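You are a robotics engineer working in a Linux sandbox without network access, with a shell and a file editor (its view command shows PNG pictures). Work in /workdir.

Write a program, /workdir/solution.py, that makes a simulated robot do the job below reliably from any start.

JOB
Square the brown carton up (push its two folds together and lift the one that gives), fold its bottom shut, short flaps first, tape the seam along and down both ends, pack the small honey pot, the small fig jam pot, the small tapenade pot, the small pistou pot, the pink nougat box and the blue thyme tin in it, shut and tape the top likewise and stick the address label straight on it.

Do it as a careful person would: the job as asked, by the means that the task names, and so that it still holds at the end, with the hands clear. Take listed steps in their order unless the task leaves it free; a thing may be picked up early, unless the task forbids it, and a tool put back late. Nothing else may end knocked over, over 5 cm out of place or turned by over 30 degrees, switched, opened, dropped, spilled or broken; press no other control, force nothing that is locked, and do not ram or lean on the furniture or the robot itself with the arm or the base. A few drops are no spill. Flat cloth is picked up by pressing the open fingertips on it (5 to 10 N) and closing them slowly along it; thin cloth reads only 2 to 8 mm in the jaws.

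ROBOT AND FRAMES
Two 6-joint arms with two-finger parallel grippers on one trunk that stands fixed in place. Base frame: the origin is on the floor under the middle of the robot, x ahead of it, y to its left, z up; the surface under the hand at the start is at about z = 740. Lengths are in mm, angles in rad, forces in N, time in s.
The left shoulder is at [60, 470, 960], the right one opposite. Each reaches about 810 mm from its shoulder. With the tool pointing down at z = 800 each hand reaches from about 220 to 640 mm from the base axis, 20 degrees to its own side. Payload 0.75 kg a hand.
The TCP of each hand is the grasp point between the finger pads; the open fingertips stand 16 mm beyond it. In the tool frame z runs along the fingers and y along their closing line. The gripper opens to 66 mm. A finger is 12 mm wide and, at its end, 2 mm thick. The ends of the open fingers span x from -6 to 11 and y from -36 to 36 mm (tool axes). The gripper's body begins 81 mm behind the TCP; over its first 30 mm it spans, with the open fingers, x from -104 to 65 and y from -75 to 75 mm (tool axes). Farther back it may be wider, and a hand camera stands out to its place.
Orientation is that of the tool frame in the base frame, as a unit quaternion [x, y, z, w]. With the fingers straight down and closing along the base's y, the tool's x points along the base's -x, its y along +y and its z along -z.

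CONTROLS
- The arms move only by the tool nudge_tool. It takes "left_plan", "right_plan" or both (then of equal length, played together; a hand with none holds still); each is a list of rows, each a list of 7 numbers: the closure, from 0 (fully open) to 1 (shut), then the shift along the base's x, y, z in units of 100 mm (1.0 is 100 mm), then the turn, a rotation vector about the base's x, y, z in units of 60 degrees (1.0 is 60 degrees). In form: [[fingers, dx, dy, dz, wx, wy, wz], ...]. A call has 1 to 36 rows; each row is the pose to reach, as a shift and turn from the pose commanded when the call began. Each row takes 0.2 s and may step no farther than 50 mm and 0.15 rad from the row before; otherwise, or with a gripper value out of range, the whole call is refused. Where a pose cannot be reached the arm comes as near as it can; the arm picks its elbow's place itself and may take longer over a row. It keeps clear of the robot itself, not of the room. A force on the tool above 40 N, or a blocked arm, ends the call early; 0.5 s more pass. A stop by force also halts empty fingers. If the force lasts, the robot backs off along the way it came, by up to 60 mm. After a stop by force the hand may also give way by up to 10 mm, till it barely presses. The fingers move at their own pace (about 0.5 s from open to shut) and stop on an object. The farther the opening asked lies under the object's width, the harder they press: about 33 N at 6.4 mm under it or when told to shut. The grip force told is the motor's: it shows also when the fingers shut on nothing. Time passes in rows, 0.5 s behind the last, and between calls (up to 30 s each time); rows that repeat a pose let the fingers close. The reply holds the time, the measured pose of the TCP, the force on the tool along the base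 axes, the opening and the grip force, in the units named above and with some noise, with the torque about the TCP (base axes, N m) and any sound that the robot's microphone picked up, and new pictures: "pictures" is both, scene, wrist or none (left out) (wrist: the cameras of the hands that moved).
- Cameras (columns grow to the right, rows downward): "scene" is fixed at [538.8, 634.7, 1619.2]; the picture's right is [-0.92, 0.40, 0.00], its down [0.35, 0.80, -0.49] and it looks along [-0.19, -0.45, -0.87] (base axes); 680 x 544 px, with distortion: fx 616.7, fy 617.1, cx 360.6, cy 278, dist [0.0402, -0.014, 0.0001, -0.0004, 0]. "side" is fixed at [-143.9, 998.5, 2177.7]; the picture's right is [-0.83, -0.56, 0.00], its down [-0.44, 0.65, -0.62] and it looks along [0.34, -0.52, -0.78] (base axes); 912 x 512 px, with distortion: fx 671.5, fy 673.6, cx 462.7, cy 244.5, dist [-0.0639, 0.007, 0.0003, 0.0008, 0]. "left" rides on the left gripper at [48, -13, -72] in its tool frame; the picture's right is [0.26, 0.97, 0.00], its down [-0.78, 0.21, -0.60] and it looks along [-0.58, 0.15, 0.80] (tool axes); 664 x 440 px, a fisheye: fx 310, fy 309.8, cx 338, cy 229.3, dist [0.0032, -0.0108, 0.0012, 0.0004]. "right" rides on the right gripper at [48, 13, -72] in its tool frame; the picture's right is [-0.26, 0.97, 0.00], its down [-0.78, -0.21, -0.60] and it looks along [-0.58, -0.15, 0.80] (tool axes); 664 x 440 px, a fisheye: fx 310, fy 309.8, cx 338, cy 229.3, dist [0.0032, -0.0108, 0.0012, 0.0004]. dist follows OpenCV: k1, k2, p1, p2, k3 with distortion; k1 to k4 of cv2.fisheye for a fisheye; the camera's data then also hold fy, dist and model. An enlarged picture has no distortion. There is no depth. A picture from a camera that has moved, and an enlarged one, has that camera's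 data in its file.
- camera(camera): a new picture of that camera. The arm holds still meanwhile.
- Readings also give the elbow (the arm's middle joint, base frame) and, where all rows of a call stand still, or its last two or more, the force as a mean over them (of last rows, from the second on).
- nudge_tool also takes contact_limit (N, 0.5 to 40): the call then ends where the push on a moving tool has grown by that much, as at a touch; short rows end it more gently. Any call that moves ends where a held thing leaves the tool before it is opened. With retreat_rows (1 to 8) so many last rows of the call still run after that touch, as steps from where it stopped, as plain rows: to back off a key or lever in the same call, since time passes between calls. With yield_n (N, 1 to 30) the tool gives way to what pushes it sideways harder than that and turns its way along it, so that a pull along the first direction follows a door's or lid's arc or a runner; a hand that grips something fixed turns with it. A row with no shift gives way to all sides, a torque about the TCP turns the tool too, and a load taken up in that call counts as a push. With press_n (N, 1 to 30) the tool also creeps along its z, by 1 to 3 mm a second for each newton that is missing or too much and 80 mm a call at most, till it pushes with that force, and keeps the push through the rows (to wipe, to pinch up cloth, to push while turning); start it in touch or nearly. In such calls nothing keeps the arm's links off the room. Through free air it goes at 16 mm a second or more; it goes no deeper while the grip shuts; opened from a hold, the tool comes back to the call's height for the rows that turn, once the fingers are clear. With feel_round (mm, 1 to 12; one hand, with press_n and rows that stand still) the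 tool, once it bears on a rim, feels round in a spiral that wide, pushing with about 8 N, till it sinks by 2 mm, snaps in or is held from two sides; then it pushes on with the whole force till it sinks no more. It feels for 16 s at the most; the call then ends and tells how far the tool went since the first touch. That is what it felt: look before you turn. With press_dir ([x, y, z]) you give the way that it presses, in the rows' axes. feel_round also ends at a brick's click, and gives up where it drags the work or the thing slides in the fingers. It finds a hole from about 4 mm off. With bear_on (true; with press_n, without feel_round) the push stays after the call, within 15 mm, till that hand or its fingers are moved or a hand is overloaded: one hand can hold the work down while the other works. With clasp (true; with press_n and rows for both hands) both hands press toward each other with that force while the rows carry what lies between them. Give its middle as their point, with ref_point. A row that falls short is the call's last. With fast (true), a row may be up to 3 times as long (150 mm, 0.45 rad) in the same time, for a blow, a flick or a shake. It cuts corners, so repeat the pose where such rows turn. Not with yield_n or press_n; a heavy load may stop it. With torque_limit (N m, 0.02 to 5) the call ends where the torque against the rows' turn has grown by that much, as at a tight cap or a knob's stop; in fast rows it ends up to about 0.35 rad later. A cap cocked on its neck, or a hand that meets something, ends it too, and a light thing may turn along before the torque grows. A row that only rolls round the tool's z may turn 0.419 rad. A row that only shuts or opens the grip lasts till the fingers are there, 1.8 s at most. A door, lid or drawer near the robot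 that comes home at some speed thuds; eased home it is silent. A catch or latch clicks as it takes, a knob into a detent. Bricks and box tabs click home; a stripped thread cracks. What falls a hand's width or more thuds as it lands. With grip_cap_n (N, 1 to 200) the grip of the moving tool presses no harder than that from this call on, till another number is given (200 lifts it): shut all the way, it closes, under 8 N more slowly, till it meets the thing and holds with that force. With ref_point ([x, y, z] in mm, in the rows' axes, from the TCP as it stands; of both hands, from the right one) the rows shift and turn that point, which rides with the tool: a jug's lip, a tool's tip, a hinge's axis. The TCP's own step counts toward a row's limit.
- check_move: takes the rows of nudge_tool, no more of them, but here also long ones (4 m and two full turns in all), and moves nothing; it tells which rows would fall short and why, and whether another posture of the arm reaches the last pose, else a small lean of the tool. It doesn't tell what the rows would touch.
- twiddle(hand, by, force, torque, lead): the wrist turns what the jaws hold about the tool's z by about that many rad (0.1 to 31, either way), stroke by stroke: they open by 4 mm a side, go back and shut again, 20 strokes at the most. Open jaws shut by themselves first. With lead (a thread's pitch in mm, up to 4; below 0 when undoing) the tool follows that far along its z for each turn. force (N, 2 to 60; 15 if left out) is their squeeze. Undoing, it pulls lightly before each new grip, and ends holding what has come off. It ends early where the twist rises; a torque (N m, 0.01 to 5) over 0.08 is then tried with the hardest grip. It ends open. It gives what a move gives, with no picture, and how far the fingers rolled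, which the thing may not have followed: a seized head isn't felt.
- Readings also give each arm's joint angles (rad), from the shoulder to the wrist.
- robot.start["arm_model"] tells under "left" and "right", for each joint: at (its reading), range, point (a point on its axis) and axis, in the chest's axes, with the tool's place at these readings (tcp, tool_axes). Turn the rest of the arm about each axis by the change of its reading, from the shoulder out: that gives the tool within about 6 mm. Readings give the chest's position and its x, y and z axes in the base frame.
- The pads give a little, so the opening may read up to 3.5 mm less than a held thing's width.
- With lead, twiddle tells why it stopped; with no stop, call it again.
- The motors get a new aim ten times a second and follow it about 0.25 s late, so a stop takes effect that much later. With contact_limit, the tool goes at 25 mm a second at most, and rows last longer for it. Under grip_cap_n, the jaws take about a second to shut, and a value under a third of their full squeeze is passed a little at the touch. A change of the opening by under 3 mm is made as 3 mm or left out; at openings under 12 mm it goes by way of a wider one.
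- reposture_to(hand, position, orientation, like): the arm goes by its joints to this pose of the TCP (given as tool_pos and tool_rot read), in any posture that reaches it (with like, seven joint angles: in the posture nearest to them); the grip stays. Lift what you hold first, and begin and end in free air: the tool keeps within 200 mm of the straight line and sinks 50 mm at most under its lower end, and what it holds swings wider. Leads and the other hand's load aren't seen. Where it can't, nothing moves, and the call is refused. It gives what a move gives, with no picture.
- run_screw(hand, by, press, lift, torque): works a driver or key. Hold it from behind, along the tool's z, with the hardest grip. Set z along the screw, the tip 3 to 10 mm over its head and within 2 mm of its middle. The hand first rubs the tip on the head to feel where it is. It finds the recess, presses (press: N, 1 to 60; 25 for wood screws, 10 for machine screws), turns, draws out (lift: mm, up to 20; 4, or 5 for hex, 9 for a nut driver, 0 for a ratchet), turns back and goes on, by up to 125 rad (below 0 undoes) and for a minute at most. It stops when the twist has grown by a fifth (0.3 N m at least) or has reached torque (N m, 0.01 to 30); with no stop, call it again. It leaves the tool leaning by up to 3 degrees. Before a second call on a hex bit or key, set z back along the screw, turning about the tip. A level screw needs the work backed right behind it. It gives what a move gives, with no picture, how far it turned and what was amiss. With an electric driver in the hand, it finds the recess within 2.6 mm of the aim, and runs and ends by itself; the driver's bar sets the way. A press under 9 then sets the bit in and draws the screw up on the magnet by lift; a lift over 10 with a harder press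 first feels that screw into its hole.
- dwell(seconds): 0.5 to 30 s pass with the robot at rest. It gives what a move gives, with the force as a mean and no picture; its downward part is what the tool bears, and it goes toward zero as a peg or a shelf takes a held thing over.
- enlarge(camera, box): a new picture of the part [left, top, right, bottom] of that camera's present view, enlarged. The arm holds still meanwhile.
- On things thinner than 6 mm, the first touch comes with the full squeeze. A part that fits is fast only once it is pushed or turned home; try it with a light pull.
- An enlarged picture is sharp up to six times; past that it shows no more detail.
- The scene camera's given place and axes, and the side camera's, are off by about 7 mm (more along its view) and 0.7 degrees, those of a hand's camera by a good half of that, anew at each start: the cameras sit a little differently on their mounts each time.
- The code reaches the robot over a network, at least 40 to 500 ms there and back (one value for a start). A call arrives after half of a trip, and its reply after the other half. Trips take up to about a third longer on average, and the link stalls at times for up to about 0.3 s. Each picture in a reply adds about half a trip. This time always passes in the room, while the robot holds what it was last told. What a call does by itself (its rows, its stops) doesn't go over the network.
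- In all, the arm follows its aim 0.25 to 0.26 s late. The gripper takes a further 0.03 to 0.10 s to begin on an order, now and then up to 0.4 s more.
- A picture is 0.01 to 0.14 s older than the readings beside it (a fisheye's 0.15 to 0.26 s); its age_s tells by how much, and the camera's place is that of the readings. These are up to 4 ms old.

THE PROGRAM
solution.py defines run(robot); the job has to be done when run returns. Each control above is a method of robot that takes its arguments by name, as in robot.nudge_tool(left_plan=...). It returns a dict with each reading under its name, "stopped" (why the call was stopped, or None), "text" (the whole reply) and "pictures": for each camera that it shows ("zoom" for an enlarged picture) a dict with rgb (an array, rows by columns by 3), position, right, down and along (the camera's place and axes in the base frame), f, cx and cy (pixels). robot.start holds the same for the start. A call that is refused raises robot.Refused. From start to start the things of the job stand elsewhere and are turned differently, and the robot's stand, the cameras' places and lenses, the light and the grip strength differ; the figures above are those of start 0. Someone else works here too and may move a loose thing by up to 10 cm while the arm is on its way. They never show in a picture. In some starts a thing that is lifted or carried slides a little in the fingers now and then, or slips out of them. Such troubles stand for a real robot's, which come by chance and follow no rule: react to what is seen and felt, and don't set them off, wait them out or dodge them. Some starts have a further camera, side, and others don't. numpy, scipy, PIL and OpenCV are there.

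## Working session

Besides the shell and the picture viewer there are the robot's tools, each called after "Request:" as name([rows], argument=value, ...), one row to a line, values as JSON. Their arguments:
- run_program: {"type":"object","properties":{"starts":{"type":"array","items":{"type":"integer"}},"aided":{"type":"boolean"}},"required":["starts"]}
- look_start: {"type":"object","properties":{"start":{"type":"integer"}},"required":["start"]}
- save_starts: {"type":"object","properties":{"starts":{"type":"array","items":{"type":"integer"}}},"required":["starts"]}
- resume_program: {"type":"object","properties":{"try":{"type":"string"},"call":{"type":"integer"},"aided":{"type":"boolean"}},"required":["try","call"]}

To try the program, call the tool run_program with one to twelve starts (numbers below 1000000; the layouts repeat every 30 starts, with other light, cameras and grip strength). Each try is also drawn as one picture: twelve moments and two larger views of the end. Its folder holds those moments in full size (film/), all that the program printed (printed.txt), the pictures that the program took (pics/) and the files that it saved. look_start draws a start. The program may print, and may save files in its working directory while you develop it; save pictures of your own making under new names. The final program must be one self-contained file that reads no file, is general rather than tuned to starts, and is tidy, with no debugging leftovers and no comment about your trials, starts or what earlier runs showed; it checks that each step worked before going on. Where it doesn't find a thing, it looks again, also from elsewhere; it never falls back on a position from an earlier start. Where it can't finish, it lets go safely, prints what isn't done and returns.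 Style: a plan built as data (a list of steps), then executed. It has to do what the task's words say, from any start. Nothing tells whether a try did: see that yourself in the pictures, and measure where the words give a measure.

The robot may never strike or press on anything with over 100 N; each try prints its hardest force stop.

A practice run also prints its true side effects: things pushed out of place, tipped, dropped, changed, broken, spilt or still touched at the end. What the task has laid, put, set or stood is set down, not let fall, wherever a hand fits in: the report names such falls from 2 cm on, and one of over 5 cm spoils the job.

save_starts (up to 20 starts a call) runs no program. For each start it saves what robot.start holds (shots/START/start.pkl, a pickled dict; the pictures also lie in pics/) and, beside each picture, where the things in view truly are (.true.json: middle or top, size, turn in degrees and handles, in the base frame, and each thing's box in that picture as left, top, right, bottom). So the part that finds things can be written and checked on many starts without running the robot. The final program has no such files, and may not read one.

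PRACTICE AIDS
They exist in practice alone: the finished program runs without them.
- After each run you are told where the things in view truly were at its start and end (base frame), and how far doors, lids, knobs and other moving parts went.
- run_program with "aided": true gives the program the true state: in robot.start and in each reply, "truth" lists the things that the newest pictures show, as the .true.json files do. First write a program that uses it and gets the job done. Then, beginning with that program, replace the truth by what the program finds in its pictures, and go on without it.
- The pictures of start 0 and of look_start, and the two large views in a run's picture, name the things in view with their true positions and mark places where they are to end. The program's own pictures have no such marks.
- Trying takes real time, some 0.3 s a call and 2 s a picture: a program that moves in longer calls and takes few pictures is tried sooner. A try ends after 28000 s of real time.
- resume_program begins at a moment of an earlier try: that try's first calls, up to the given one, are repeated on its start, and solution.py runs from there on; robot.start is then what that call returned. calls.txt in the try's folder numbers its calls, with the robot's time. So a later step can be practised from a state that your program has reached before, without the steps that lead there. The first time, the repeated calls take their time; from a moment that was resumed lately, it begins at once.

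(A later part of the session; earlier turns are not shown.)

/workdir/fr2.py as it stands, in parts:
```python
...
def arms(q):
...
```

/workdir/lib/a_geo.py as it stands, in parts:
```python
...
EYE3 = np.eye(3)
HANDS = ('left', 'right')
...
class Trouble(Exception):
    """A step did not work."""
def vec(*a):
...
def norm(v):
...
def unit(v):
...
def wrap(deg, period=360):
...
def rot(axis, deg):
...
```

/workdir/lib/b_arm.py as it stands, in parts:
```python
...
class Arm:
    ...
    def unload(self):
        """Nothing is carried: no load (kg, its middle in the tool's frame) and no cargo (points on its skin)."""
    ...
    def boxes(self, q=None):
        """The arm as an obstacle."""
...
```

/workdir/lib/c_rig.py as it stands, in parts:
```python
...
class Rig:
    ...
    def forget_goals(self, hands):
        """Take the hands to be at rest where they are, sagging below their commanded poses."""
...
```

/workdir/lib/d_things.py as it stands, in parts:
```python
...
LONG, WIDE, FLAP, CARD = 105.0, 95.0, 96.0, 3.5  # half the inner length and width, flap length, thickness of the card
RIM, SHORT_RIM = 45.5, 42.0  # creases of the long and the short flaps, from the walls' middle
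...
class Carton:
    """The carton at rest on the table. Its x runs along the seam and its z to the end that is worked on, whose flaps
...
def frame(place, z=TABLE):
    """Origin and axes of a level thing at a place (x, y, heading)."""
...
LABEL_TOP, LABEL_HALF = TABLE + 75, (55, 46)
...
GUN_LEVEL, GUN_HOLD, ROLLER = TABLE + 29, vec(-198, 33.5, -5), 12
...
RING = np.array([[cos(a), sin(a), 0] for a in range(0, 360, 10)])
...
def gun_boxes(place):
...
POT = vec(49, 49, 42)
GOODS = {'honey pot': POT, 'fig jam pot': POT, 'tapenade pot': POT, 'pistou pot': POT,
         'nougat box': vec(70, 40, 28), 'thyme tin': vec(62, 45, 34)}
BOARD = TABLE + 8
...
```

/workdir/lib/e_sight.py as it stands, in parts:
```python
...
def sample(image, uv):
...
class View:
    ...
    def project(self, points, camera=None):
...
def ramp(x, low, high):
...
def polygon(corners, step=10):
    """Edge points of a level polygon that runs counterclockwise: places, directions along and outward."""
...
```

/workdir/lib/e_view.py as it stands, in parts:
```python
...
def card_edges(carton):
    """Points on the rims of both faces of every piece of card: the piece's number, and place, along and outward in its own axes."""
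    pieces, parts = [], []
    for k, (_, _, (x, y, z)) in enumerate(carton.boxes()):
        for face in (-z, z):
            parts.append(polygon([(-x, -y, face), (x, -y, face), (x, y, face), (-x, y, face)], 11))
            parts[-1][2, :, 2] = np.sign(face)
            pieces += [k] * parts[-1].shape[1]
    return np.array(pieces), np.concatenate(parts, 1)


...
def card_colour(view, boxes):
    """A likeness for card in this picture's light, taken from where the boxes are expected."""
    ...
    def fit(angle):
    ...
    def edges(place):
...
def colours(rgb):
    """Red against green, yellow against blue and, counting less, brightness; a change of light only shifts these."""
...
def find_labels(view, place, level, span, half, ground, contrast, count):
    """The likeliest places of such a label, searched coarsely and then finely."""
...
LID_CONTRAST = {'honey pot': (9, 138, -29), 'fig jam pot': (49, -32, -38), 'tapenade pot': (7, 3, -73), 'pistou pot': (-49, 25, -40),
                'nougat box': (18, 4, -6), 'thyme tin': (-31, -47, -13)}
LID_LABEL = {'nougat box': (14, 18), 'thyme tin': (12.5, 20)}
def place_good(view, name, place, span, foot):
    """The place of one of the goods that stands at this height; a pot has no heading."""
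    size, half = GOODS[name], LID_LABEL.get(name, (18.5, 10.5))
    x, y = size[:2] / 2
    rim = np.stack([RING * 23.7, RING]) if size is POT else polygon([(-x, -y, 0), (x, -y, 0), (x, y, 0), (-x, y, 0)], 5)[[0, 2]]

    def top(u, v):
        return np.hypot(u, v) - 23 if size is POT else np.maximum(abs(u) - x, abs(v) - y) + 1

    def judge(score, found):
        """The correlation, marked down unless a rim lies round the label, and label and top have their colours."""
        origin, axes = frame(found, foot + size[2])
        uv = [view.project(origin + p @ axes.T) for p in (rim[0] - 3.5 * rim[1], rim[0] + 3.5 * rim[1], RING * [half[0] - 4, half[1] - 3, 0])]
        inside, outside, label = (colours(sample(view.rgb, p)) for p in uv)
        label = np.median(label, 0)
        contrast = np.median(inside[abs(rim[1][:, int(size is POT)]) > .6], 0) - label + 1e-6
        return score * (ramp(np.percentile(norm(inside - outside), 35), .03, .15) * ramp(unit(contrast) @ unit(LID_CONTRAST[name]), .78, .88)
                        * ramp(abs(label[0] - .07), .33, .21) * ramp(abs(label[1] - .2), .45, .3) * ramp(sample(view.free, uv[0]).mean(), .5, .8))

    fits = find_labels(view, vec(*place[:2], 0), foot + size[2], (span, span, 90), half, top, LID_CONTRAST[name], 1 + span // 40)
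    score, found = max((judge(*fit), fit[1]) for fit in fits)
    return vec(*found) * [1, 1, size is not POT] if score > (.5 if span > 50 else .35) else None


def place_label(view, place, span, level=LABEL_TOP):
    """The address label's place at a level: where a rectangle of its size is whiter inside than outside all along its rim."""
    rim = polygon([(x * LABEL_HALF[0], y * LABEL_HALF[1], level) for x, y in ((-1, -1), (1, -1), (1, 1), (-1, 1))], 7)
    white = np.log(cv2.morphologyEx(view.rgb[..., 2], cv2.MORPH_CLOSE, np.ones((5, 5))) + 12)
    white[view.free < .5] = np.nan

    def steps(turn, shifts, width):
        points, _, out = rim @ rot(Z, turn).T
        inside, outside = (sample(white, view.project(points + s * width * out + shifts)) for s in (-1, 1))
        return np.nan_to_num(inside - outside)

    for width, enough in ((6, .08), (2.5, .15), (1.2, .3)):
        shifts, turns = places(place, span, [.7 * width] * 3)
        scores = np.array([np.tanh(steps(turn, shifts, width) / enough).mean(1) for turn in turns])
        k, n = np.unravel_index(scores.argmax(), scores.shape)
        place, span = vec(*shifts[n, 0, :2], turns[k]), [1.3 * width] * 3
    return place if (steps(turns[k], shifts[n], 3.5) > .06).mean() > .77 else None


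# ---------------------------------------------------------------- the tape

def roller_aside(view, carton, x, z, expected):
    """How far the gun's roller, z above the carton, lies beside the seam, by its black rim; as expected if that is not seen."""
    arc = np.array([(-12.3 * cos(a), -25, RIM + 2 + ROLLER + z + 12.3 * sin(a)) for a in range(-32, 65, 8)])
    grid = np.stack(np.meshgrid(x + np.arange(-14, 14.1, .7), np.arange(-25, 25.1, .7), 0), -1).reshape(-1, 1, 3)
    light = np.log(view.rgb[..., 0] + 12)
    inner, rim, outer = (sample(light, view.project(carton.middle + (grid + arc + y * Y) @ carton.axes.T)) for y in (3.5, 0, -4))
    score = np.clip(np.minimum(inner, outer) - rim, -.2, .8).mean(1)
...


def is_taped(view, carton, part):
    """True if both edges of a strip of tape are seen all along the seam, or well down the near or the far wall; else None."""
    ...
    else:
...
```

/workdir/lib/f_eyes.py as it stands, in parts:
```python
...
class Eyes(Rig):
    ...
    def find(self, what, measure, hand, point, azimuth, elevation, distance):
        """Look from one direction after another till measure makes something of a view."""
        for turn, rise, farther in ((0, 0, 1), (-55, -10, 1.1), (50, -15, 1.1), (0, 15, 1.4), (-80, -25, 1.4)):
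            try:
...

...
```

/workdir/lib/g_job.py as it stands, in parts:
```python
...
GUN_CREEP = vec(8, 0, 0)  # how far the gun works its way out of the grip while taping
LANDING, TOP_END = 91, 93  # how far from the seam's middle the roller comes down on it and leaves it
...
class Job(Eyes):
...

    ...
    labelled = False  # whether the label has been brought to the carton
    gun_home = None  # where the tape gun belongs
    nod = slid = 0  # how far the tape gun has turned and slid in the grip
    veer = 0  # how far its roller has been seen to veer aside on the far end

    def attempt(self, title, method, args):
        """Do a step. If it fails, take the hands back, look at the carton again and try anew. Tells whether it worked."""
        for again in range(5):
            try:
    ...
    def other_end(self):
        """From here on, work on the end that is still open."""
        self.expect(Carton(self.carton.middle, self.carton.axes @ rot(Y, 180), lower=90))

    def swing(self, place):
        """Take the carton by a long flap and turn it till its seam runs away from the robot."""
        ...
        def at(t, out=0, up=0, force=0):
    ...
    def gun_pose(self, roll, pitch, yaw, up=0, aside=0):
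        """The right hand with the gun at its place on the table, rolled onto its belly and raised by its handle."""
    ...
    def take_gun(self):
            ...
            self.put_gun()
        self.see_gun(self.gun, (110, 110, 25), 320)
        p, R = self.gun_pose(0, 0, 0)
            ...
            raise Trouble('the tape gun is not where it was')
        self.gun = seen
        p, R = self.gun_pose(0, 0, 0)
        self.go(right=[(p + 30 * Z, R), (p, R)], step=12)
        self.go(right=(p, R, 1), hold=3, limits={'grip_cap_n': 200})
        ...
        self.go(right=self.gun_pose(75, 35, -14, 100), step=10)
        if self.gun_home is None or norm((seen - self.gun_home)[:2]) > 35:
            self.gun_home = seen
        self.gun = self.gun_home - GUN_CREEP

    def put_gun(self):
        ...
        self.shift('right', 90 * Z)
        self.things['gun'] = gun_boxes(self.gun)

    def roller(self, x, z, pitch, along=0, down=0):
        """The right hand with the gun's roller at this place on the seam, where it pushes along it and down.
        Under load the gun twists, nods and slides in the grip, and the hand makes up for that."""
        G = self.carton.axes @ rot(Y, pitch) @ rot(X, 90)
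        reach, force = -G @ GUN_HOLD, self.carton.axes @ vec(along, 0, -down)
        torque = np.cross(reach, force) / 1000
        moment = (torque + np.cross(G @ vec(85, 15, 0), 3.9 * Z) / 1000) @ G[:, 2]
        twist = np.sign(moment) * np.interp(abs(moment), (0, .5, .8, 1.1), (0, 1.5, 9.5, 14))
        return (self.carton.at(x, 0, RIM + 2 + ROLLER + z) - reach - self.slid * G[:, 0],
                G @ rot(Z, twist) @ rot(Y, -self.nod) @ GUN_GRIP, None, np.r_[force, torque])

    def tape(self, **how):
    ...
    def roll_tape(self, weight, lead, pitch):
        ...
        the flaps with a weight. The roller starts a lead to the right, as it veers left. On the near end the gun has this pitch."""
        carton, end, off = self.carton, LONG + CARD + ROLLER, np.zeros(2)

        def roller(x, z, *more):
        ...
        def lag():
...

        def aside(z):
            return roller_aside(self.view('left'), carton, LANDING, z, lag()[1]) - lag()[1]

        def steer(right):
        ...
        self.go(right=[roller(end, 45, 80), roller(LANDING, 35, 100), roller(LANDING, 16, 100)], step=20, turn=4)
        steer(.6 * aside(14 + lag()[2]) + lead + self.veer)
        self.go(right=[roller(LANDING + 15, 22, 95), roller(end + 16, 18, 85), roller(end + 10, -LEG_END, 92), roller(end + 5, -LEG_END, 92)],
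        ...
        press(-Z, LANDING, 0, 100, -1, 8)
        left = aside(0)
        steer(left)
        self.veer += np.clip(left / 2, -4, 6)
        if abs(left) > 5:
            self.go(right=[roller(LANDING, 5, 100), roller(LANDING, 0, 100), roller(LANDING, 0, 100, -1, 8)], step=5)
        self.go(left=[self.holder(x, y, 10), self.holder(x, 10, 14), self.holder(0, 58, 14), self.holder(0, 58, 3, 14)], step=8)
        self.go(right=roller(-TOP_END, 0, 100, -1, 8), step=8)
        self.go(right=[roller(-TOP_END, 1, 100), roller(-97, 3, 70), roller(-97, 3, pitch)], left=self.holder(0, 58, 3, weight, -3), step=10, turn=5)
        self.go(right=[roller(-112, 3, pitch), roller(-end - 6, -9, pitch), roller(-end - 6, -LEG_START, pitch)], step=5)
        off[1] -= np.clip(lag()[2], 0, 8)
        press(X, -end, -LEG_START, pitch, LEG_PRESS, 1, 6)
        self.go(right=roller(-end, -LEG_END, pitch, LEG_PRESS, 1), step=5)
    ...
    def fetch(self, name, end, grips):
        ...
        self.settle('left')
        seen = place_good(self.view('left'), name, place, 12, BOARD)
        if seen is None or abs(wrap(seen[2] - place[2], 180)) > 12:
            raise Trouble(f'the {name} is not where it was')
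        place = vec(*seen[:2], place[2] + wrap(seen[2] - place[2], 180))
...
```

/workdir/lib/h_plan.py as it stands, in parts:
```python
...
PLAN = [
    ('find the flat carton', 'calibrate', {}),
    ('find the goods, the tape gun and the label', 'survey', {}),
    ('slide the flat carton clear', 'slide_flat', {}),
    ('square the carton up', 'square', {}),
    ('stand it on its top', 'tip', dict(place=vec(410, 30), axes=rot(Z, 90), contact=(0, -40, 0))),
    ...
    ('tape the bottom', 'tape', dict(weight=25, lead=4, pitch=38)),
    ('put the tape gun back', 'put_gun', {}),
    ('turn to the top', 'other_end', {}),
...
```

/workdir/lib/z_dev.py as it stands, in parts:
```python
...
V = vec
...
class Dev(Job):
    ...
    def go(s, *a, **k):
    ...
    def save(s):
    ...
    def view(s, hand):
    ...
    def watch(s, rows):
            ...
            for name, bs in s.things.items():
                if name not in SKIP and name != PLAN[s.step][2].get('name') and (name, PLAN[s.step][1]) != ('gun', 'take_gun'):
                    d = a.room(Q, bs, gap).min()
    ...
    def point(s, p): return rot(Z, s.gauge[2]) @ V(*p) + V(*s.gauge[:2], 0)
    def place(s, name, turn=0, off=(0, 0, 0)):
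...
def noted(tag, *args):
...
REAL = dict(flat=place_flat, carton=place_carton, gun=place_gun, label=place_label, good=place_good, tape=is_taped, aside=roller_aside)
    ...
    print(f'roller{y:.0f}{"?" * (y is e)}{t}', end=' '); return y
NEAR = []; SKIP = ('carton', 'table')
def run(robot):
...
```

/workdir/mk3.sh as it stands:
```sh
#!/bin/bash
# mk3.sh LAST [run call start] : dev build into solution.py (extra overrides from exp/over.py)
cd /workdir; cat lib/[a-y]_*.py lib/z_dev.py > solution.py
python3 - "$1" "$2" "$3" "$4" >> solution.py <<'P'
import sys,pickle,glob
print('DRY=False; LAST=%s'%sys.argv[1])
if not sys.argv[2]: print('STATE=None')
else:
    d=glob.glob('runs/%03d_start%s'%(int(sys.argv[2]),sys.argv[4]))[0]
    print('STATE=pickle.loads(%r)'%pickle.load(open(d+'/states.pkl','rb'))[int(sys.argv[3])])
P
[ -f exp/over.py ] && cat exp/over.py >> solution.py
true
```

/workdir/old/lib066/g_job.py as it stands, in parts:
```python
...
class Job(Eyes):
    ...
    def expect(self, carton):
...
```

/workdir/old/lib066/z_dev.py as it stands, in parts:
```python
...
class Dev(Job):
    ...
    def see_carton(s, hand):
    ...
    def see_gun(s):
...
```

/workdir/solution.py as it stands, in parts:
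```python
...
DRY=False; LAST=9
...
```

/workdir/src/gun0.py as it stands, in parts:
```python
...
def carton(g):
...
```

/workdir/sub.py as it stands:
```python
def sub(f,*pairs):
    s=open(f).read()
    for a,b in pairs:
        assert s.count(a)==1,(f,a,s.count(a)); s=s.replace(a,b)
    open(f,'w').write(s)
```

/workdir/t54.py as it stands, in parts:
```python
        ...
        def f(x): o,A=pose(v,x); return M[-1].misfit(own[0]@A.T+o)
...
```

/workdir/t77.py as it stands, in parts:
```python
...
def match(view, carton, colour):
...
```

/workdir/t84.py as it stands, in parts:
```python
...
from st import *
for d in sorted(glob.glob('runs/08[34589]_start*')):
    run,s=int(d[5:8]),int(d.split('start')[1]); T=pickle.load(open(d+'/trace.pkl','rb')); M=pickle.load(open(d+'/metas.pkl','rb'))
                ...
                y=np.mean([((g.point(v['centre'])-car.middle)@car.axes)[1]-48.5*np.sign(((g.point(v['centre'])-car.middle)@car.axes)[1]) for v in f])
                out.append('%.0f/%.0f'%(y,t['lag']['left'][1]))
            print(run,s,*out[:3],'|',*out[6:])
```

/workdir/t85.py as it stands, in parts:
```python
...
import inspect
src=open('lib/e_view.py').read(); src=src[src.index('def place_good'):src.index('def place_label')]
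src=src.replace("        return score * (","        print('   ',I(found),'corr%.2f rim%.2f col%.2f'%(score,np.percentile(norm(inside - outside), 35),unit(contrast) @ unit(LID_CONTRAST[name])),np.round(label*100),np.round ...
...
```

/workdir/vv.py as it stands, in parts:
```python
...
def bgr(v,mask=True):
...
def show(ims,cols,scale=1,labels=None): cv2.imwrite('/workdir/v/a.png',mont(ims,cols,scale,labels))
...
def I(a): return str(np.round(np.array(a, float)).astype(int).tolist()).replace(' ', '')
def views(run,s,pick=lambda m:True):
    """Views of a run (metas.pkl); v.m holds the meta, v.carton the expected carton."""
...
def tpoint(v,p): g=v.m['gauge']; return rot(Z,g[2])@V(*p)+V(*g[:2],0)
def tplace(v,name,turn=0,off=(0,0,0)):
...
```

```bash
cd /workdir; cat > t90.py <<'P'
from t87 import *
def F(c,name):
    i,o=c['C'][:2]; l,gr=c['C'][5:7]; L=unit(V(*LID_CONTRAST[name])); m=np.median(l,0); a=unit(gr-l+1e-6)@L
    return c['corr'],*np.percentile(norm(i-o),(15,25,35)),*np.percentile(a,(20,35,50)),c['free'],m[0],m[1]
P=[];N=[];PN=[]
for d in D:
    if d['true'] is None or d['shift']: continue
    for c in d['R']:
        e=norm((c['found']-d['true'])[:2]); f=F(c,d['name'])
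        if e<6 and f[7]>.8: P.append(f); PN.append((d['v'],d['name'][:3],d['span']))
        elif e>30: N.append(f)
P,N=np.array(P),np.array(N); print(len(P),len(N),np.percentile(P[:,8:],(0,1,99,100),axis=0).T.round(2).tolist())
def sc(A,i,r,j,c,l): return A[:,0]*ramp(A[:,1+i],*r)*ramp(A[:,4+j],*c)*ramp(A[:,7],.5,.8)*ramp(abs(A[:,8]-.07),.33,.21)*ramp(abs(A[:,9]-.2),*l)
out=[]
for i,r0,r1,j,c0,c1,l in product(range(3),(0,.02,.04),(.08,.1,.12,.15),range(3),(.5,.65,.75,.82),(.85,.9,.94),((.45,.3),(.38,.24))):
    p,n=sc(P,i,(r0,r1),j,(c0,c1),l),sc(N,i,(r0,r1),j,(c0,c1),l)
    for T in(.38,.42,.46): out.append((float(ramp(p,T+.1,T-.04).sum()+ramp(n,T-.1,T+.04).sum()),T,i,r0,r1,j,c0,c1,l,int((p<T).sum()),int((n>T).sum())))
out.sort()
for o in out[:8]: print(np.round(o[0],1),*o[1:])
_,T,i,r0,r1,j,c0,c1,l,_,_=out[0]; p=sc(P,i,(r0,r1),j,(c0,c1),l); print([(PN[k],round(p[k],2)) for k in np.argsort(p)[:12]]); print(np.sort(sc(N,i,(r0,r1),j,(c0,c1),l))[-10:].round(2).tolist())
P
python3 t90.py
```

```text
1354 3787 [[-0.1, -0.06, 0.19, 0.27], [-0.05, -0.01, 0.37, 0.59]]
19.8 0.38 1 0.02 0.15 0 0.5 0.94 (0.45, 0.3) 12 2
19.8 0.38 0 0.04 0.08 0 0.5 0.94 (0.45, 0.3) 10 6
19.8 0.38 1 0.04 0.15 0 0.5 0.94 (0.45, 0.3) 13 2
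19.9 0.38 0 0.02 0.08 0 0.5 0.94 (0.45, 0.3) 7 7
20.1 0.38 0 0.04 0.08 0 0.65 0.85 (0.45, 0.3) 10 6
20.1 0.38 0 0.02 0.1 2 0.65 0.94 (0.45, 0.3) 10 5
20.1 0.38 0 0 0.1 1 0.5 0.94 (0.45, 0.3) 9 6
20.2 0.38 1 0.04 0.12 0 0.5 0.94 (0.45, 0.3) 9 4
[(((84, 78, 315), 'thy', 120), np.float64(0.0)), (((79, 4, 331), 'thy', 120), np.float64(0.0)), (((79, 8, 376), 'thy', 120), np.float64(0.0)), (((88, 4036, 323), 'nou', 120), np.float64(0.23)), (((83, 2, 303), 'thy', 120), np.float64(0.24)), (((84, 78, 335), 'thy', 120), np.float64(0.25)), (((88, 4036, 434), 'nou', 200), np.float64(0.26)), (((81, 2, 377), 'thy', 120), np.float64(0.3)), (((79, 2, 321), 'thy', 120), np.float64(0.32)), (((88, 4036, 380), 'nou', 200), np.float64(0.33)), (((85, 15, 301), 'nou', 120), np.float64(0.34)), (((85, 27, 376), 'thy', 120), np.float64(0.37))]
[0.29, 0.29, 0.29, 0.3, 0.31, 0.33, 0.35, 0.35, 0.62, 0.65]
```

```bash
cd /workdir; grep -n "def polygon" -A14 lib/e_sight.py; grep -n "class Match" -A32 lib/e_sight.py; grep -n "def ramp" -A3 lib/*.py; grep -n "def brown" -A5 lib/e_sight.py
```

```text
125:def polygon(corners, step=10):
126-    """Edge points of a level polygon that runs counterclockwise: places, directions along and outward."""
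127-    corners, parts = np.array(corners, float), []
128-    for a, b in zip(corners, np.roll(corners, -1, 0)):
129-        if norm(b - a) > 12:
130-            t = np.linspace(4, norm(b - a) - 4, int(norm(b - a) / step) + 2)[:, None]
131-            parts.append(np.stack([a + t * unit(b - a), 0 * t + unit(b - a), 0 * t + np.cross(unit(b - a), Z)]))
132-    return np.concatenate(parts, 1)
133-
134-
135-def moved(edges, place):
136-    """Edges of a thing at a place (x, y, heading)."""
137-    out = edges @ rot(Z, place[2]).T
138-    out[0, :, :2] += place[:2]
139-    return out
85:class Match:
86-    """Edges that were expected in a view, and where they were found."""
87-
88-    def __init__(self, view, edges, like, reach):
89-        uv, step = view.across(*edges)
90-        off = view.trace(uv, step, like, reach)
91-        self.view, self.used, self.count = view, np.isfinite(off), (sample(view.free, uv - 5 * step) * sample(view.free, uv + 5 * step) > .9).sum()
92-        self.step, self.found = step[self.used], (uv + step * off[:, None])[self.used]
93-        self.hits = (abs(off[self.used]) < 1.5).sum()
94-        self.share = self.hits / max(self.count, 30)
95-
96-    def misfit(self, points, camera=None):
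97-        return ((self.view.project(points[self.used], camera) - self.found) * self.step).sum(1)
98-
99-
100-def ramp(x, low, high):
101-    return np.clip((x - low) / (high - low), 0, 1)
102-
103-
104-def tints(rgb):
105-    """Red over green and green over blue as shares of the brightness, and the brightness."""
106-    r, g, b = np.moveaxis(rgb, -1, 0)
107-    return (r - g) / (r + g + b + 30), (g - b) / (r + g + b + 30), (r + g + b) / 3
108-
109-
110-def brown(rgb):
111-    warm, yellow, light = tints(rgb)
112-    return ramp(warm, -.02, 0) * ramp(warm + yellow, .04, .08) * ramp(light, 20, 35)
113-
114-
115-def hsv(rgb):
116-    """Hue in degrees from red, saturation, and value."""
117-    r, g, b = np.moveaxis(rgb, -1, 0)
lib/e_sight.py:100:def ramp(x, low, high):
lib/e_sight.py-101-    return np.clip((x - low) / (high - low), 0, 1)
lib/e_sight.py-102-
lib/e_sight.py-103-
110:def brown(rgb):
111-    warm, yellow, light = tints(rgb)
112-    return ramp(warm, -.02, 0) * ramp(warm + yellow, .04, .08) * ramp(light, 20, 35)
113-
114-
115-def hsv(rgb):
```

```bash
cd /workdir; python3 - <<'P'
from sub import sub
sub('lib/e_sight.py',('''def moved(edges, place):''','''def rectangle(x, y, z, step):
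    return polygon([(-x, -y, z), (x, -y, z), (x, y, z), (-x, y, z)], step)


def moved(edges, place):'''))
sub('lib/e_view.py',
('polygon([(-x, -y, face), (x, -y, face), (x, y, face), (-x, y, face)], 11)','rectangle(x, y, face, 11)'),
('polygon([(x * LABEL_HALF[0], y * LABEL_HALF[1], level) for x, y in ((-1, -1), (1, -1), (1, 1), (-1, 1))], 7)','rectangle(*LABEL_HALF, level, 7)'),
('''    size, half = GOODS[name], LID_LABEL.get(name, (18.5, 10.5))
    x, y = size[:2] / 2
    rim = np.stack([RING * 23.7, RING]) if size is POT else polygon([(-x, -y, 0), (x, -y, 0), (x, y, 0), (-x, y, 0)], 5)[[0, 2]]
''','''    size, half, contrast = GOODS[name], LID_LABEL.get(name, (18.5, 10.5)), LID_CONTRAST[name]
    x, y = size[:2] / 2
    rim, edge = np.stack([RING * 23.7, RING]) if size is POT else rectangle(x, y, 0, 5)[[0, 2]], rectangle(*half, 0, 3)[[0, 2]]
    edge = edge[:, edge[1, :, int(size is POT)] != 0]
'''),
('''        """The correlation, marked down unless a rim lies round the label, and label and top have their colours."""
        origin, axes = frame(found, foot + size[2])
        uv = [view.project(origin + p @ axes.T) for p in (rim[0] - 3.5 * rim[1], rim[0] + 3.5 * rim[1], RING * [half[0] - 4, half[1] - 3, 0])]
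        inside, outside, label = (colours(sample(view.rgb, p)) for p in uv)
        label = np.median(label, 0)
        contrast = np.median(inside[abs(rim[1][:, int(size is POT)]) > .6], 0) - label + 1e-6
        return score * (ramp(np.percentile(norm(inside - outside), 35), .03, .15) * ramp(unit(contrast) @ unit(LID_CONTRAST[name]), .78, .88)
                        * ramp(abs(label[0] - .07), .33, .21) * ramp(abs(label[1] - .2), .45, .3) * ramp(sample(view.free, uv[0]).mean(), .5, .8))

    fits = find_labels(view, vec(*place[:2], 0), foot + size[2], (span, span, 90), half, top, LID_CONTRAST[name], 1 + span // 40)
    score, found = max((judge(*fit), fit[1]) for fit in fits)
    return vec(*found) * [1, 1, size is not POT] if score > (.5 if span > 50 else .35) else None
''','''        """The correlation, marked down unless a rim lies all round, the label is white, and the top's colour begins at its edges."""
        origin, axes = frame(found, foot + size[2])
        uv = [view.project(origin + (points + d * out) @ axes.T) for points, out in (rim, edge) for d in (-3.3, 3.3)]
        inside, outside, label, ground = (colours(sample(view.rgb, p)) for p in uv)
        tint, agreement = np.median(label, 0), unit(ground - label + 1e-6) @ unit(contrast)
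        return score * (ramp(np.percentile(norm(inside - outside), 25), .04, .12) * ramp(np.percentile(agreement, 20), .5, .94)
                        * ramp(abs(tint[0] - .07), .33, .21) * ramp(abs(tint[1] - .2), .45, .3) * ramp(sample(view.free, uv[0]).mean(), .5, .8))

    fits = find_labels(view, vec(*place[:2], 0), foot + size[2], (span, span, 90), half, top, contrast, 2 + span // 50)
    score, found = max((judge(*fit), fit[1]) for fit in fits)
    return vec(*found) * [1, 1, size is not POT] if score > (.38 if span > 50 else .3) else None
'''),
('np.arange(-25, 25.1, .7), 0)','np.arange(-45, 40, .7), 0)'),
('''def is_taped(view, carton, part):''','''def top_aside(view, carton):
    """How far the carton's top lies to the left of its expected place, by its right edge; 0 if that is not seen."""
    edge, shifts = np.array([vec(x, -WIDE - CARD, RIM + 2) for x in range(-60, 81, 10)]), np.arange(-36, 37)
    uv = view.project(carton.middle + (edge + shifts[:, None, None] * Y) @ carton.axes.T)
    card = card_colour(view, carton.boxes())(sample(view.rgb, uv)).mean(1)
    steps = card[8:] - card[:-8]
    return np.average(shifts[4:-4], weights=np.maximum(steps - .8 * steps.max(), 0)) if steps.max() > .5 else 0


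def is_taped(view, carton, part):'''))
P
cat > t91.py <<'P'
from vv import *
import re
src=open('lib/e_view.py').read(); src=src[src.index('def roller_aside'):src.index('def top_aside')].replace('np.arange(-45, 40, .7)','np.arange(-25, 25.1, .7)').replace('roller_aside','old_aside'); exec(src)
for d in sorted(glob.glob('runs/08[34589]_start*')):
    run,s=int(d[5:8]),int(d.split('start')[1]); o=[]
    if run==89: continue
    for v in views(run,s,lambda m:m['tag']=='roller'):
        a=v.m['asked'][0]; y0,y1=old_aside(v,v.carton,*a[1:],99),roller_aside(v,v.carton,*a[1:],99)
        f=[t for n,t in v.m['truth'].items() if re.match('brown carton (front|back) %s flap'%('top' if v.m['top'] else 'bottom'),n)]
        ty=np.mean([(lambda y:y-48.5*np.sign(y))(((tpoint(v,t['centre'])-v.carton.middle)@v.carton.axes)[1]) for t in f])
        o.append('%.0f/%.0f'%(top_aside(v,v.carton),ty)+(' !%.0f>%.0f'%(y0,y1) if abs(y0-y1)>2 or y1==99 else ''))
    print(run,s,*o,sep=' | ')
P
python3 t91.py
```

```text
83 | 12 | 1/-1 | 2/-1 | -0/-1 | -0/-1
83 | 16 | 4/-1 | 4/-0 | 1/-1 | 1/-1
83 | 2 | 2/-1 | 1/-1 | -0/-2 | 1/-2
83 | 53
83 | 6 | 2/-0 | 2/-1 | 3/-0 | 3/-0
83 | 7 | 2/-0 | 2/-0 | -0/-0 | -1/-0
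84 | 60 | 4/1 | 3/-1 | 2/0 | 2/0
84 | 69 | 2/-0 | -1/-3 | 2/1 | 1/-0 | 1/-1 | 0/-1
84 | 77 | 3/-1 | 2/-1 | 2/-1 !99>99 | 1/-1
84 | 78 | 4/1 | 4/0 | 1/0 | 1/0
84 | 79 | 3/2 | 3/2 | -0/0 | -0/0
84 | 81 | 2/-2 | 1/-2 | 2/1 | 2/1
84 | 82 | 1/-0 | 1/-1 | 0/1 !99>99 | 1/1
84 | 85 | 4/2 | 2/-0 | 2/1 | 2/1
85 | 13 | 2/0 | 1/-1 | 1/0 | 0/0
85 | 14 | 3/2 | 2/-0 | 1/0 | 1/0
85 | 15 | 5/3 | 3/1 | 2/1 | 1/1
85 | 26 | 3/1 | -0/-3 | 3/0 | 3/0
85 | 27 | 3/1 | 1/-0 | 1/-0 | 0/-0
85 | 29 | 6/4 | 4/1 | 4/1 | 5/2 | 2/1 | 3/1
85 | 3 | 4/2 | 4/1 | 0/-0 | 1/-0
85 | 69 | 5/2 | 2/0 | 2/0 | 2/0
85 | 85 | 3/0 !-1>99 | 2/-1 | 1/1 !99>99 | 2/1
88 | 4029 | 5/2 | 3/1 | 1/0 | 1/0
88 | 4036 | 5/1 | 3/-2
```

```bash
cd /workdir; python3 - <<'P'
from sub import sub
sub('lib/e_view.py',('vec(x, -WIDE - CARD, RIM + 2) for x in range(-60, 81, 10)','vec(x, -WIDE - CARD / 2, RIM + 2) for x in range(-60, 81, 10)'))
sub('lib/g_job.py',
('''    gun_home = None  # where the tape gun belongs
''','''    gun_home, stowed = None, True  # where the tape gun belongs, and whether it has been left there
'''),
('''on the far end

    def attempt''','''on the far end
    sway = drift = 0  # how far the carton's top has swayed aside on the open flaps below, and how much of that along the seam
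    doubted = None  # a place at which one of the goods was not made out from close by

    def attempt'''),
('''        self.expect(Carton(self.carton.middle, self.carton.axes @ rot(Y, 180), lower=90))
''','''        self.expect(Carton(self.carton.middle, self.carton.axes @ rot(Y, 180), lower=90))
        self.drift = 0
'''),
('self.see_gun(self.gun, (110, 110, 25), 320)','self.see_gun(self.gun, (110, 110, 45), 320)'),
('''        self.gun = seen
        p, R = self.gun_pose(0, 0, 0)
''','''        if self.gun_home is None or self.stowed and norm((seen - self.gun_home)[:2]) > 35:
            self.gun_home = seen
        self.gun, self.stowed = seen, False
        p, R = self.gun_pose(0, 0, 0)
'''),
('''        if self.gun_home is None or norm((seen - self.gun_home)[:2]) > 35:
            self.gun_home = seen
        self.gun = self.gun_home - GUN_CREEP''','''        self.gun = self.gun_home - GUN_CREEP'''),
('''        self.things['gun'] = gun_boxes(self.gun)

    def roller(''','''        self.things['gun'] = gun_boxes(self.gun)

    def stow_gun(self):
        """Put the tape gun down, and see that it lies where it belongs."""
        if not self.arms['right'].load:
            self.take_gun()
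        self.put_gun()
        self.see_gun(self.gun, (110, 110, 45), 320)
        self.stowed = norm((self.gun - self.gun_home)[:2]) < 35 and abs(self.gun - self.gun_home)[2] < 20
        if not self.stowed:
            raise Trouble('the tape gun is not back in its place')

    def roller('''),
('self.carton.at(x, 0, RIM + 2 + ROLLER + z) - reach','self.carton.at(x, self.sway, RIM + 2 + ROLLER + z) - reach'),
('''        carton, end, off = self.carton, LONG + CARD + ROLLER, np.zeros(2)
''','''        carton, end, off, self.sway = self.carton, LONG + CARD + ROLLER, np.zeros(2), 0
'''),
('''        def aside(z):
            return roller_aside(self.view('left'), carton, LANDING, z, lag()[1]) - lag()[1]
''','''        def aside(view, z):
            return roller_aside(view, carton, LANDING, z, lag()[1]) - lag()[1]
'''),
('steer(.6 * aside(14 + lag()[2]) + lead + self.veer)',"steer(.6 * aside(self.view('left'), 14 + lag()[2]) + lead + self.veer)"),
('''        left = aside(0)
        steer(left)
        self.veer += np.clip(left / 2, -4, 6)
        if abs(left) > 5:
''','''        view = self.view('left')
        left, sway = aside(view, 0), top_aside(view, carton)
        steer(left)
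        self.sway, self.veer = sway, self.veer + np.clip(left / 2, -4, 6) * (abs(left) < 20)
        if abs(left - sway) > 5:
'''),
('''        self.go(right=roller(-TOP_END, 0, 100, -1, 8), step=8)
''','''        self.sway += self.drift / 2
        self.go(right=roller(-TOP_END, 0, 100, -1, 8), step=8)
'''),
('''weight, -3), step=10, turn=5)
''','''weight, -3), step=10, turn=5)
        self.sway = top_aside(self.view('left'), carton)
        self.drift = self.sway - sway
'''),
('''        seen = place_good(self.view('left'), name, place, 12, BOARD)
        if seen is None or abs(wrap(seen[2] - place[2], 180)) > 12:
            raise Trouble''','''        seen = place_good(self.view('left'), name, place, 30, BOARD)
        if seen is None and self.doubted is not None and norm((place - self.doubted)[:2]) < 4:
            seen = place
        if seen is None or norm((seen - place)[:2]) > 14 or abs(wrap(seen[2] - place[2], 180)) > 12:
            self.doubted = place
            raise Trouble'''))
s=open('lib/h_plan.py').read().replace("'put_gun'","'stow_gun'"); open('lib/h_plan.py','w').write(s)
sub('lib/z_dev.py',("NEAR = []; SKIP","""REAL['top'] = top_aside
def top_aside(view, carton):
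    noted('top')
    if DRY: return 0
    y = REAL['top'](view, carton); f = [t for n, t in G.now.items() if n in [f'brown carton {w} {"top" if G.top else "bottom"} flap' for w in ('front', 'back')]]
    t = np.mean([(lambda y: y - 48.5 * np.sign(y))(((G.point(t['centre']) - carton.middle) @ carton.axes)[1]) for t in f] or [99])
    print(f'sway{y:.0f}/{t:.0f}', end=' '); return y
NEAR = []; SKIP"""),("('gun', 'take_gun'):","('gun', 'take_gun') and (name, PLAN[s.step][1]) != ('gun', 'stow_gun'):"))
P
cat > exp/over.py <<'P'
def run(robot):
    global G
    G = g = Dev(robot)
    k = Carton((0, 0), EYE3); k.__dict__.update(g.carton); g.carton = k
    for a in g.arms.values(): a.unload(); a.grip = 0
    g.forget_goals(HANDS); g.holding = False; g.nod = 0; g.veer = 5.5; g.things['gun'] = gun_boxes(g.gun)
    try:
        g.see_carton('left')
        for g.step in (9, 10, 11, 12, 13):
            g.save(); print(f'{g.step}#{g.n}', end=' ')
            if not g.attempt(*PLAN[g.step]): break
    finally: g.save()
P
./mk3.sh 9 88 192 4029
```

```text
(no output)
```

Request:
resume_program(try="087_start4029", call=313, aided=true)

```text
start 4029: the program ran to its end; ended at 770 s after 96 calls; force stops 0; side effects: none; picture: runs/090_start4029/film.png
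truly, at the start (base frame, mm): brown carton middle [367.0, 104.0, 742.0], turned -80.0 degrees; small honey pot middle [413.0, 413.0, 769.0], turned -78.0 degrees; brown carton inside top [328.0, 97.0, 838.0], turned -80.0 degrees; small fig jam pot middle [431.0, 327.0, 769.0], turned -78.0 degrees; small tapenade pot middle [333.0, 396.0, 769.0], turned -78.0 degrees; small pistou pot middle [351.0, 310.0, 769.0], turned -78.0 degrees; pink nougat box middle [253.0, 379.0, 762.0], turned -78.0 degrees; blue thyme tin middle [271.0, 293.0, 765.0], turned -78.0 degrees; address label middle [470.0, -263.0, 815.0], turned -91.0 degrees; red tape gun middle [387.0, -407.0, 769.0], turned -3.0 degrees; preserves board middle [342.0, 353.0, 744.0], turned -78.0 degrees; label feeder middle [498.0, -264.0, 777.0], turned -91.0 degrees; brown carton left wall middle [365.0, 114.0, 749.0], turned to 2.0 degrees (shut 90.0, open 0.0); brown carton left bottom flap middle [277.0, 98.0, 749.0], turned to 0.0 degrees (shut 90.0, open 0.0); brown carton left top flap middle [454.0, 130.0, 749.0], turned to 0.0 degrees (shut 90.0, open 0.0); brown carton front bottom flap middle [275.0, 88.0, 742.0], turned to 0.0 degrees (shut 90.0, open 0.0)
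truly, at the end (base frame, mm): brown carton middle [399.0, 127.0, 787.0], turned 1.0 degrees; small honey pot middle [413.0, 413.0, 769.0], turned -78.0 degrees; brown carton inside top [400.0, 31.0, 748.0], turned 1.0 degrees; small fig jam pot middle [431.0, 327.0, 769.0], turned -78.0 degrees; small tapenade pot middle [333.0, 396.0, 769.0], turned -78.0 degrees; small pistou pot middle [351.0, 310.0, 769.0], turned -78.0 degrees; pink nougat box middle [253.0, 379.0, 762.0], turned -78.0 degrees; blue thyme tin middle [271.0, 293.0, 765.0], turned -78.0 degrees; address label middle [470.0, -263.0, 815.0], turned -91.0 degrees; brown carton back top flap middle [402.0, -66.0, 881.0], turned to 0.6 degrees (shut 90.0, open 0.0); brown carton back wall middle [402.0, -66.0, 787.0], turned to 90.0 degrees (shut 90.0, open 0.0); brown carton back bottom flap middle [401.0, -18.0, 742.0], turned to 90.1 degrees (shut 90.0, open 0.0); brown carton left top flap middle [294.0, 29.0, 877.0], turned to 0.3 degrees (shut 90.0, open 0.0); brown carton left wall middle [293.0, 29.0, 787.0], turned to 90.0 degrees (shut 90.0, open 0.0); brown carton left bottom flap middle [342.0, 30.0, 746.0], turned to 89.9 degrees (shut 90.0, open 0.0); brown carton right bottom flap middle [459.0, 31.0, 746.0], turned to 89.9 degrees (shut 90.0, open 0.0)
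truly, parts that move: brown carton left wall turns from 90 (shut) to 0 (open) degrees: 2 at the start, 2 to 90 on the way, 90 at the end; brown carton left bottom flap turns from 90 (shut) to 0 (open) degrees: 0 at the start, 0 to 90 on the way, 89.9 at the end; brown carton left top flap turns from 90 (shut) to 0 (open) degrees: 0 at the start, 0 to 0.3 on the way, 0.3 at the end; brown carton front bottom flap turns from 90 (shut) to 0 (open) degrees: 0 at the start, 0 to 90.3 on the way, 90.2 at the end; brown carton right bottom flap turns from 90 (shut) to 0 (open) degrees: 90 at the start, 89.9 to 90 on the way, 89.9 at the end; brown carton right wall turns from 90 (shut) to 0 (open) degrees: 90 at the start, 90 to 90 on the way, 90 at the end; brown carton back bottom flap turns from 90 (shut) to 0 (open) degrees: 90.2 at the start, 90.1 to 90.3 on the way, 90.1 at the end; brown carton back wall turns from 90 (shut) to 0 (open) degrees: 90 at the start, 90 to 90 on the way, 90 at the end
9#195 roller1[89,3,12] roller6[87,4,-1] sway5/4 sway23/21 10#250 11#259 12#259 13#273
```

```bash
cd /workdir; rm exp/over.py; ./mk3.sh 99; export OMP_NUM_THREADS=1; python3 dry3.py 3 2>&1 | tail -5 | cut -c1-400; ./mk3.sh 99 88 360 4036
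```

```text
19 l board 1 3:2 #312 
20 l board 1 3:8 #333 
21 l LIMIT 1 3:0 #351 [[33,47,41,17,81,32],[33,47,48,17,75,30]]
25 r card 1 3:-6 #422 
27 r feeder 1 3:-1 #473 
```

Request:
resume_program(try="088_start4036", call=360, aided=true)

```text
start 4036: the program ran to its end; ended at 1088 s after 205 calls; force stops 0; side effects: none; picture: runs/091_start4036/film.png
truly, at the start (base frame, mm): brown carton middle [357.0, 73.0, 742.0], turned -86.0 degrees; small honey pot middle [375.0, 470.0, 769.0], turned -14.0 degrees; brown carton inside top [318.0, 70.0, 838.0], turned -86.0 degrees; small fig jam pot middle [461.0, 449.0, 769.0], turned -14.0 degrees; small tapenade pot middle [355.0, 391.0, 769.0], turned -14.0 degrees; small pistou pot middle [440.0, 369.0, 769.0], turned -14.0 degrees; pink nougat box middle [335.0, 312.0, 762.0], turned -14.0 degrees; blue thyme tin middle [420.0, 290.0, 765.0], turned -14.0 degrees; address label middle [431.0, -306.0, 815.0], turned -84.0 degrees; brown carton left bottom flap middle [267.0, 77.0, 749.0], turned to 0.0 degrees (shut 90.0, open 0.0); brown carton front bottom flap middle [264.0, 66.0, 742.0], turned to 0.0 degrees (shut 90.0, open 0.0); brown carton left wall middle [357.0, 83.0, 749.0], turned to 2.0 degrees (shut 90.0, open 0.0); brown carton back bottom flap middle [277.0, -123.0, 752.0], turned to 0.0 degrees (shut 90.0, open 0.0); brown carton back wall middle [370.0, -117.0, 752.0], turned to 178.0 degrees (shut 90.0, open 0.0); brown carton left top flap middle [446.0, 89.0, 749.0], turned to 0.0 degrees (shut 90.0, open 0.0); brown carton front top flap middle [451.0, 79.0, 742.0], turned to 0.0 degrees (shut 90.0, open 0.0)
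truly, at the end (base frame, mm): brown carton middle [407.0, 63.0, 787.0], turned 1.0 degrees; small honey pot middle [484.0, -74.0, 768.0], turned -111.0 degrees; brown carton inside top [408.0, -34.0, 748.0], turned 1.0 degrees; small fig jam pot middle [479.0, 2.0, 768.0], turned -53.0 degrees; small tapenade pot middle [420.0, -74.0, 768.0], turned -9.0 degrees; small pistou pot middle [430.0, 3.0, 768.0], turned -33.0 degrees; pink nougat box middle [349.0, -63.0, 761.0], turned -90.0 degrees; blue thyme tin middle [349.0, -6.0, 764.0], turned -90.0 degrees; address label middle [409.0, 6.0, 835.0], turned -90.0 degrees; label feeder middle [459.0, -303.0, 777.0], turned -84.0 degrees; preserves board middle [398.0, 380.0, 744.0], turned -14.0 degrees; red tape gun middle [426.0, -451.0, 769.0], turned 3.0 degrees; brown carton back wall middle [414.0, -131.0, 787.0], turned to 91.8 degrees (shut 90.0, open 0.0); brown carton back top flap middle [414.0, -83.0, 833.0], turned to 90.2 degrees (shut 90.0, open 0.0); brown carton left top flap middle [352.0, -33.0, 829.0], turned to 90.0 degrees (shut 90.0, open 0.0); brown carton front top flap middle [407.0, 14.0, 833.0], turned to 90.2 degrees (shut 90.0, open 0.0)
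truly, parts that move: brown carton left bottom flap turns from 90 (shut) to 0 (open) degrees: 0 at the start, 0 to 124.1 on the way, 89.8 at the end; brown carton front bottom flap turns from 90 (shut) to 0 (open) degrees: 0 at the start, -1.3 to 90.3 on the way, 90 at the end; brown carton left wall turns from 90 (shut) to 0 (open) degrees: 2 at the start, 2 to 135 on the way, 88.2 at the end; brown carton back bottom flap turns from 90 (shut) to 0 (open) degrees: 0 at the start, 0 to 90.3 on the way, 90 at the end; brown carton back wall turns from 90 (shut) to 0 (open) degrees: 178 at the start, 45 to 178 on the way, 91.8 at the end; brown carton left top flap turns from 90 (shut) to 0 (open) degrees: 0 at the start, 0 to 106.3 on the way, 90 at the end; brown carton front top flap turns from 90 (shut) to 0 (open) degrees: 0 at the start, 0 to 90.3 on the way, 90.2 at the end; brown carton back top flap turns from 90 (shut) to 0 (open) degrees: 0 at the start, -1.3 to 90.3 on the way, 90.2 at the end
19#360 (nougat box unseen #363) 20#384 21#405 22#419 23#430 24#461 25#474 roller-0[91,1,9] roller10[92,8,0] sway-1/-1 sway0/-1 26#514 27#523 (label unseen #526) (label unseen #529) label [1,0,2] label [-2,2,-1] 28#561 [end] #565 1088s
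```

```bash
cd /workdir; cat > t92.py <<'P'
from vv import *
src=open('lib/e_view.py').read(); src=src[src.index('def place_label'):src.index('# ---------------------------------------------------------------- the tape')]
exec(src.replace("return place if (steps(turns[k], shifts[n], 3.5) > .06).mean() > .77 else None","return place, steps(turns[k], shifts[n], 3.5)"))
ims=[]
for v in views(88,4036,lambda m:m['tag']=='label'):
    a=v.m['asked'][0]; p,st=place_label(v,*a[1:]); t=tplace(v,'address label',90); print(v.n,I(p),I(t),'%.2f'%(st>.06).mean(),I(st*100))
    im=bgr(v,False); c=v.project(V(*t[:2],LABEL_TOP)[None])[0].astype(int); ims.append(cv2.resize(im[max(0,c[1]-90):c[1]+90,max(0,c[0]-110):c[0]+110],(440,360),interpolation=cv2.INTER_CUBIC))
show(ims,3,1)
P
python3 t92.py
```

```text
59 [424,-305,4] [425,-304,6] 0.58 [139,140,138,127,62,44,28,22,15,12,10,9,8,7,8,9,9,1,1,0,1,1,1,2,2,1,1,1,1,0,0,0,0,0,0,0,0,0,1,0,0,1,1,5,7,38,42,32,27,20,66,89,84,84,86,88,91,94,100,107,109,121,130,131]
62 [424,-304,6] [425,-304,6] 0.48 [120,132,133,128,30,39,21,15,10,7,6,5,5,4,4,4,4,1,0,0,1,1,1,1,1,1,1,1,1,1,1,1,2,2,1,1,1,1,2,2,3,3,2,5,12,42,51,63,70,94,67,42,29,21,40,76,89,90,90,92,98,102,105,104]
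65 [424,-304,5] [425,-304,6] 0.92 [0,0,0,82,42,36,28,28,24,23,23,22,21,21,23,23,24,20,18,16,18,19,20,22,21,22,21,20,19,19,19,20,19,17,18,18,18,19,20,20,20,22,21,22,48,73,108,114,121,99,98,102,91,100,99,99,107,107,112,125,125,91,0,0]
```

View /workdir/v/a.png

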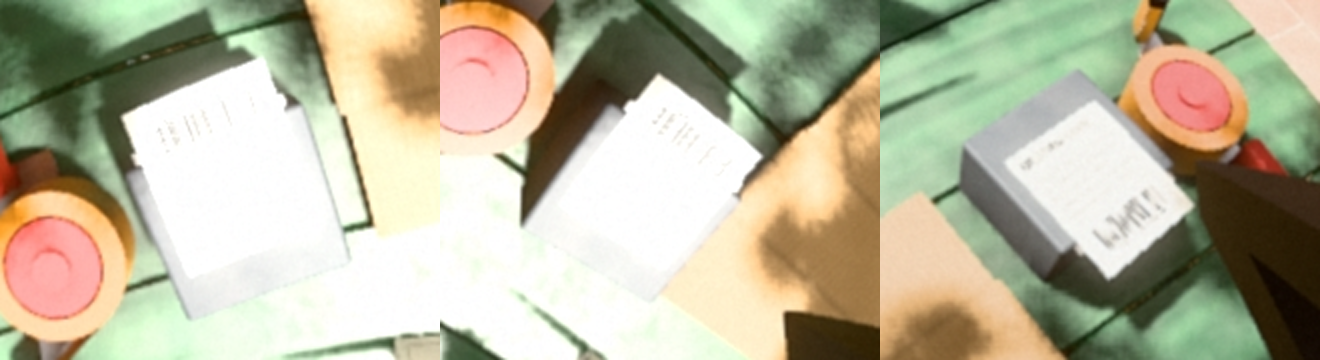

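```bash
cd /workdir; python3 - <<'P'
from sub import sub
sub('lib/f_eyes.py',('(0, 15, 1.4), (-80, -25, 1.4)):','(0, 15, 1.4), (-80, -25, 1.4), (-120, 5, 1.2), (20, -30, 1.3)):'))
P
cp -r lib old/lib092; ./mk3.sh 99
```

```text
(no output)
```

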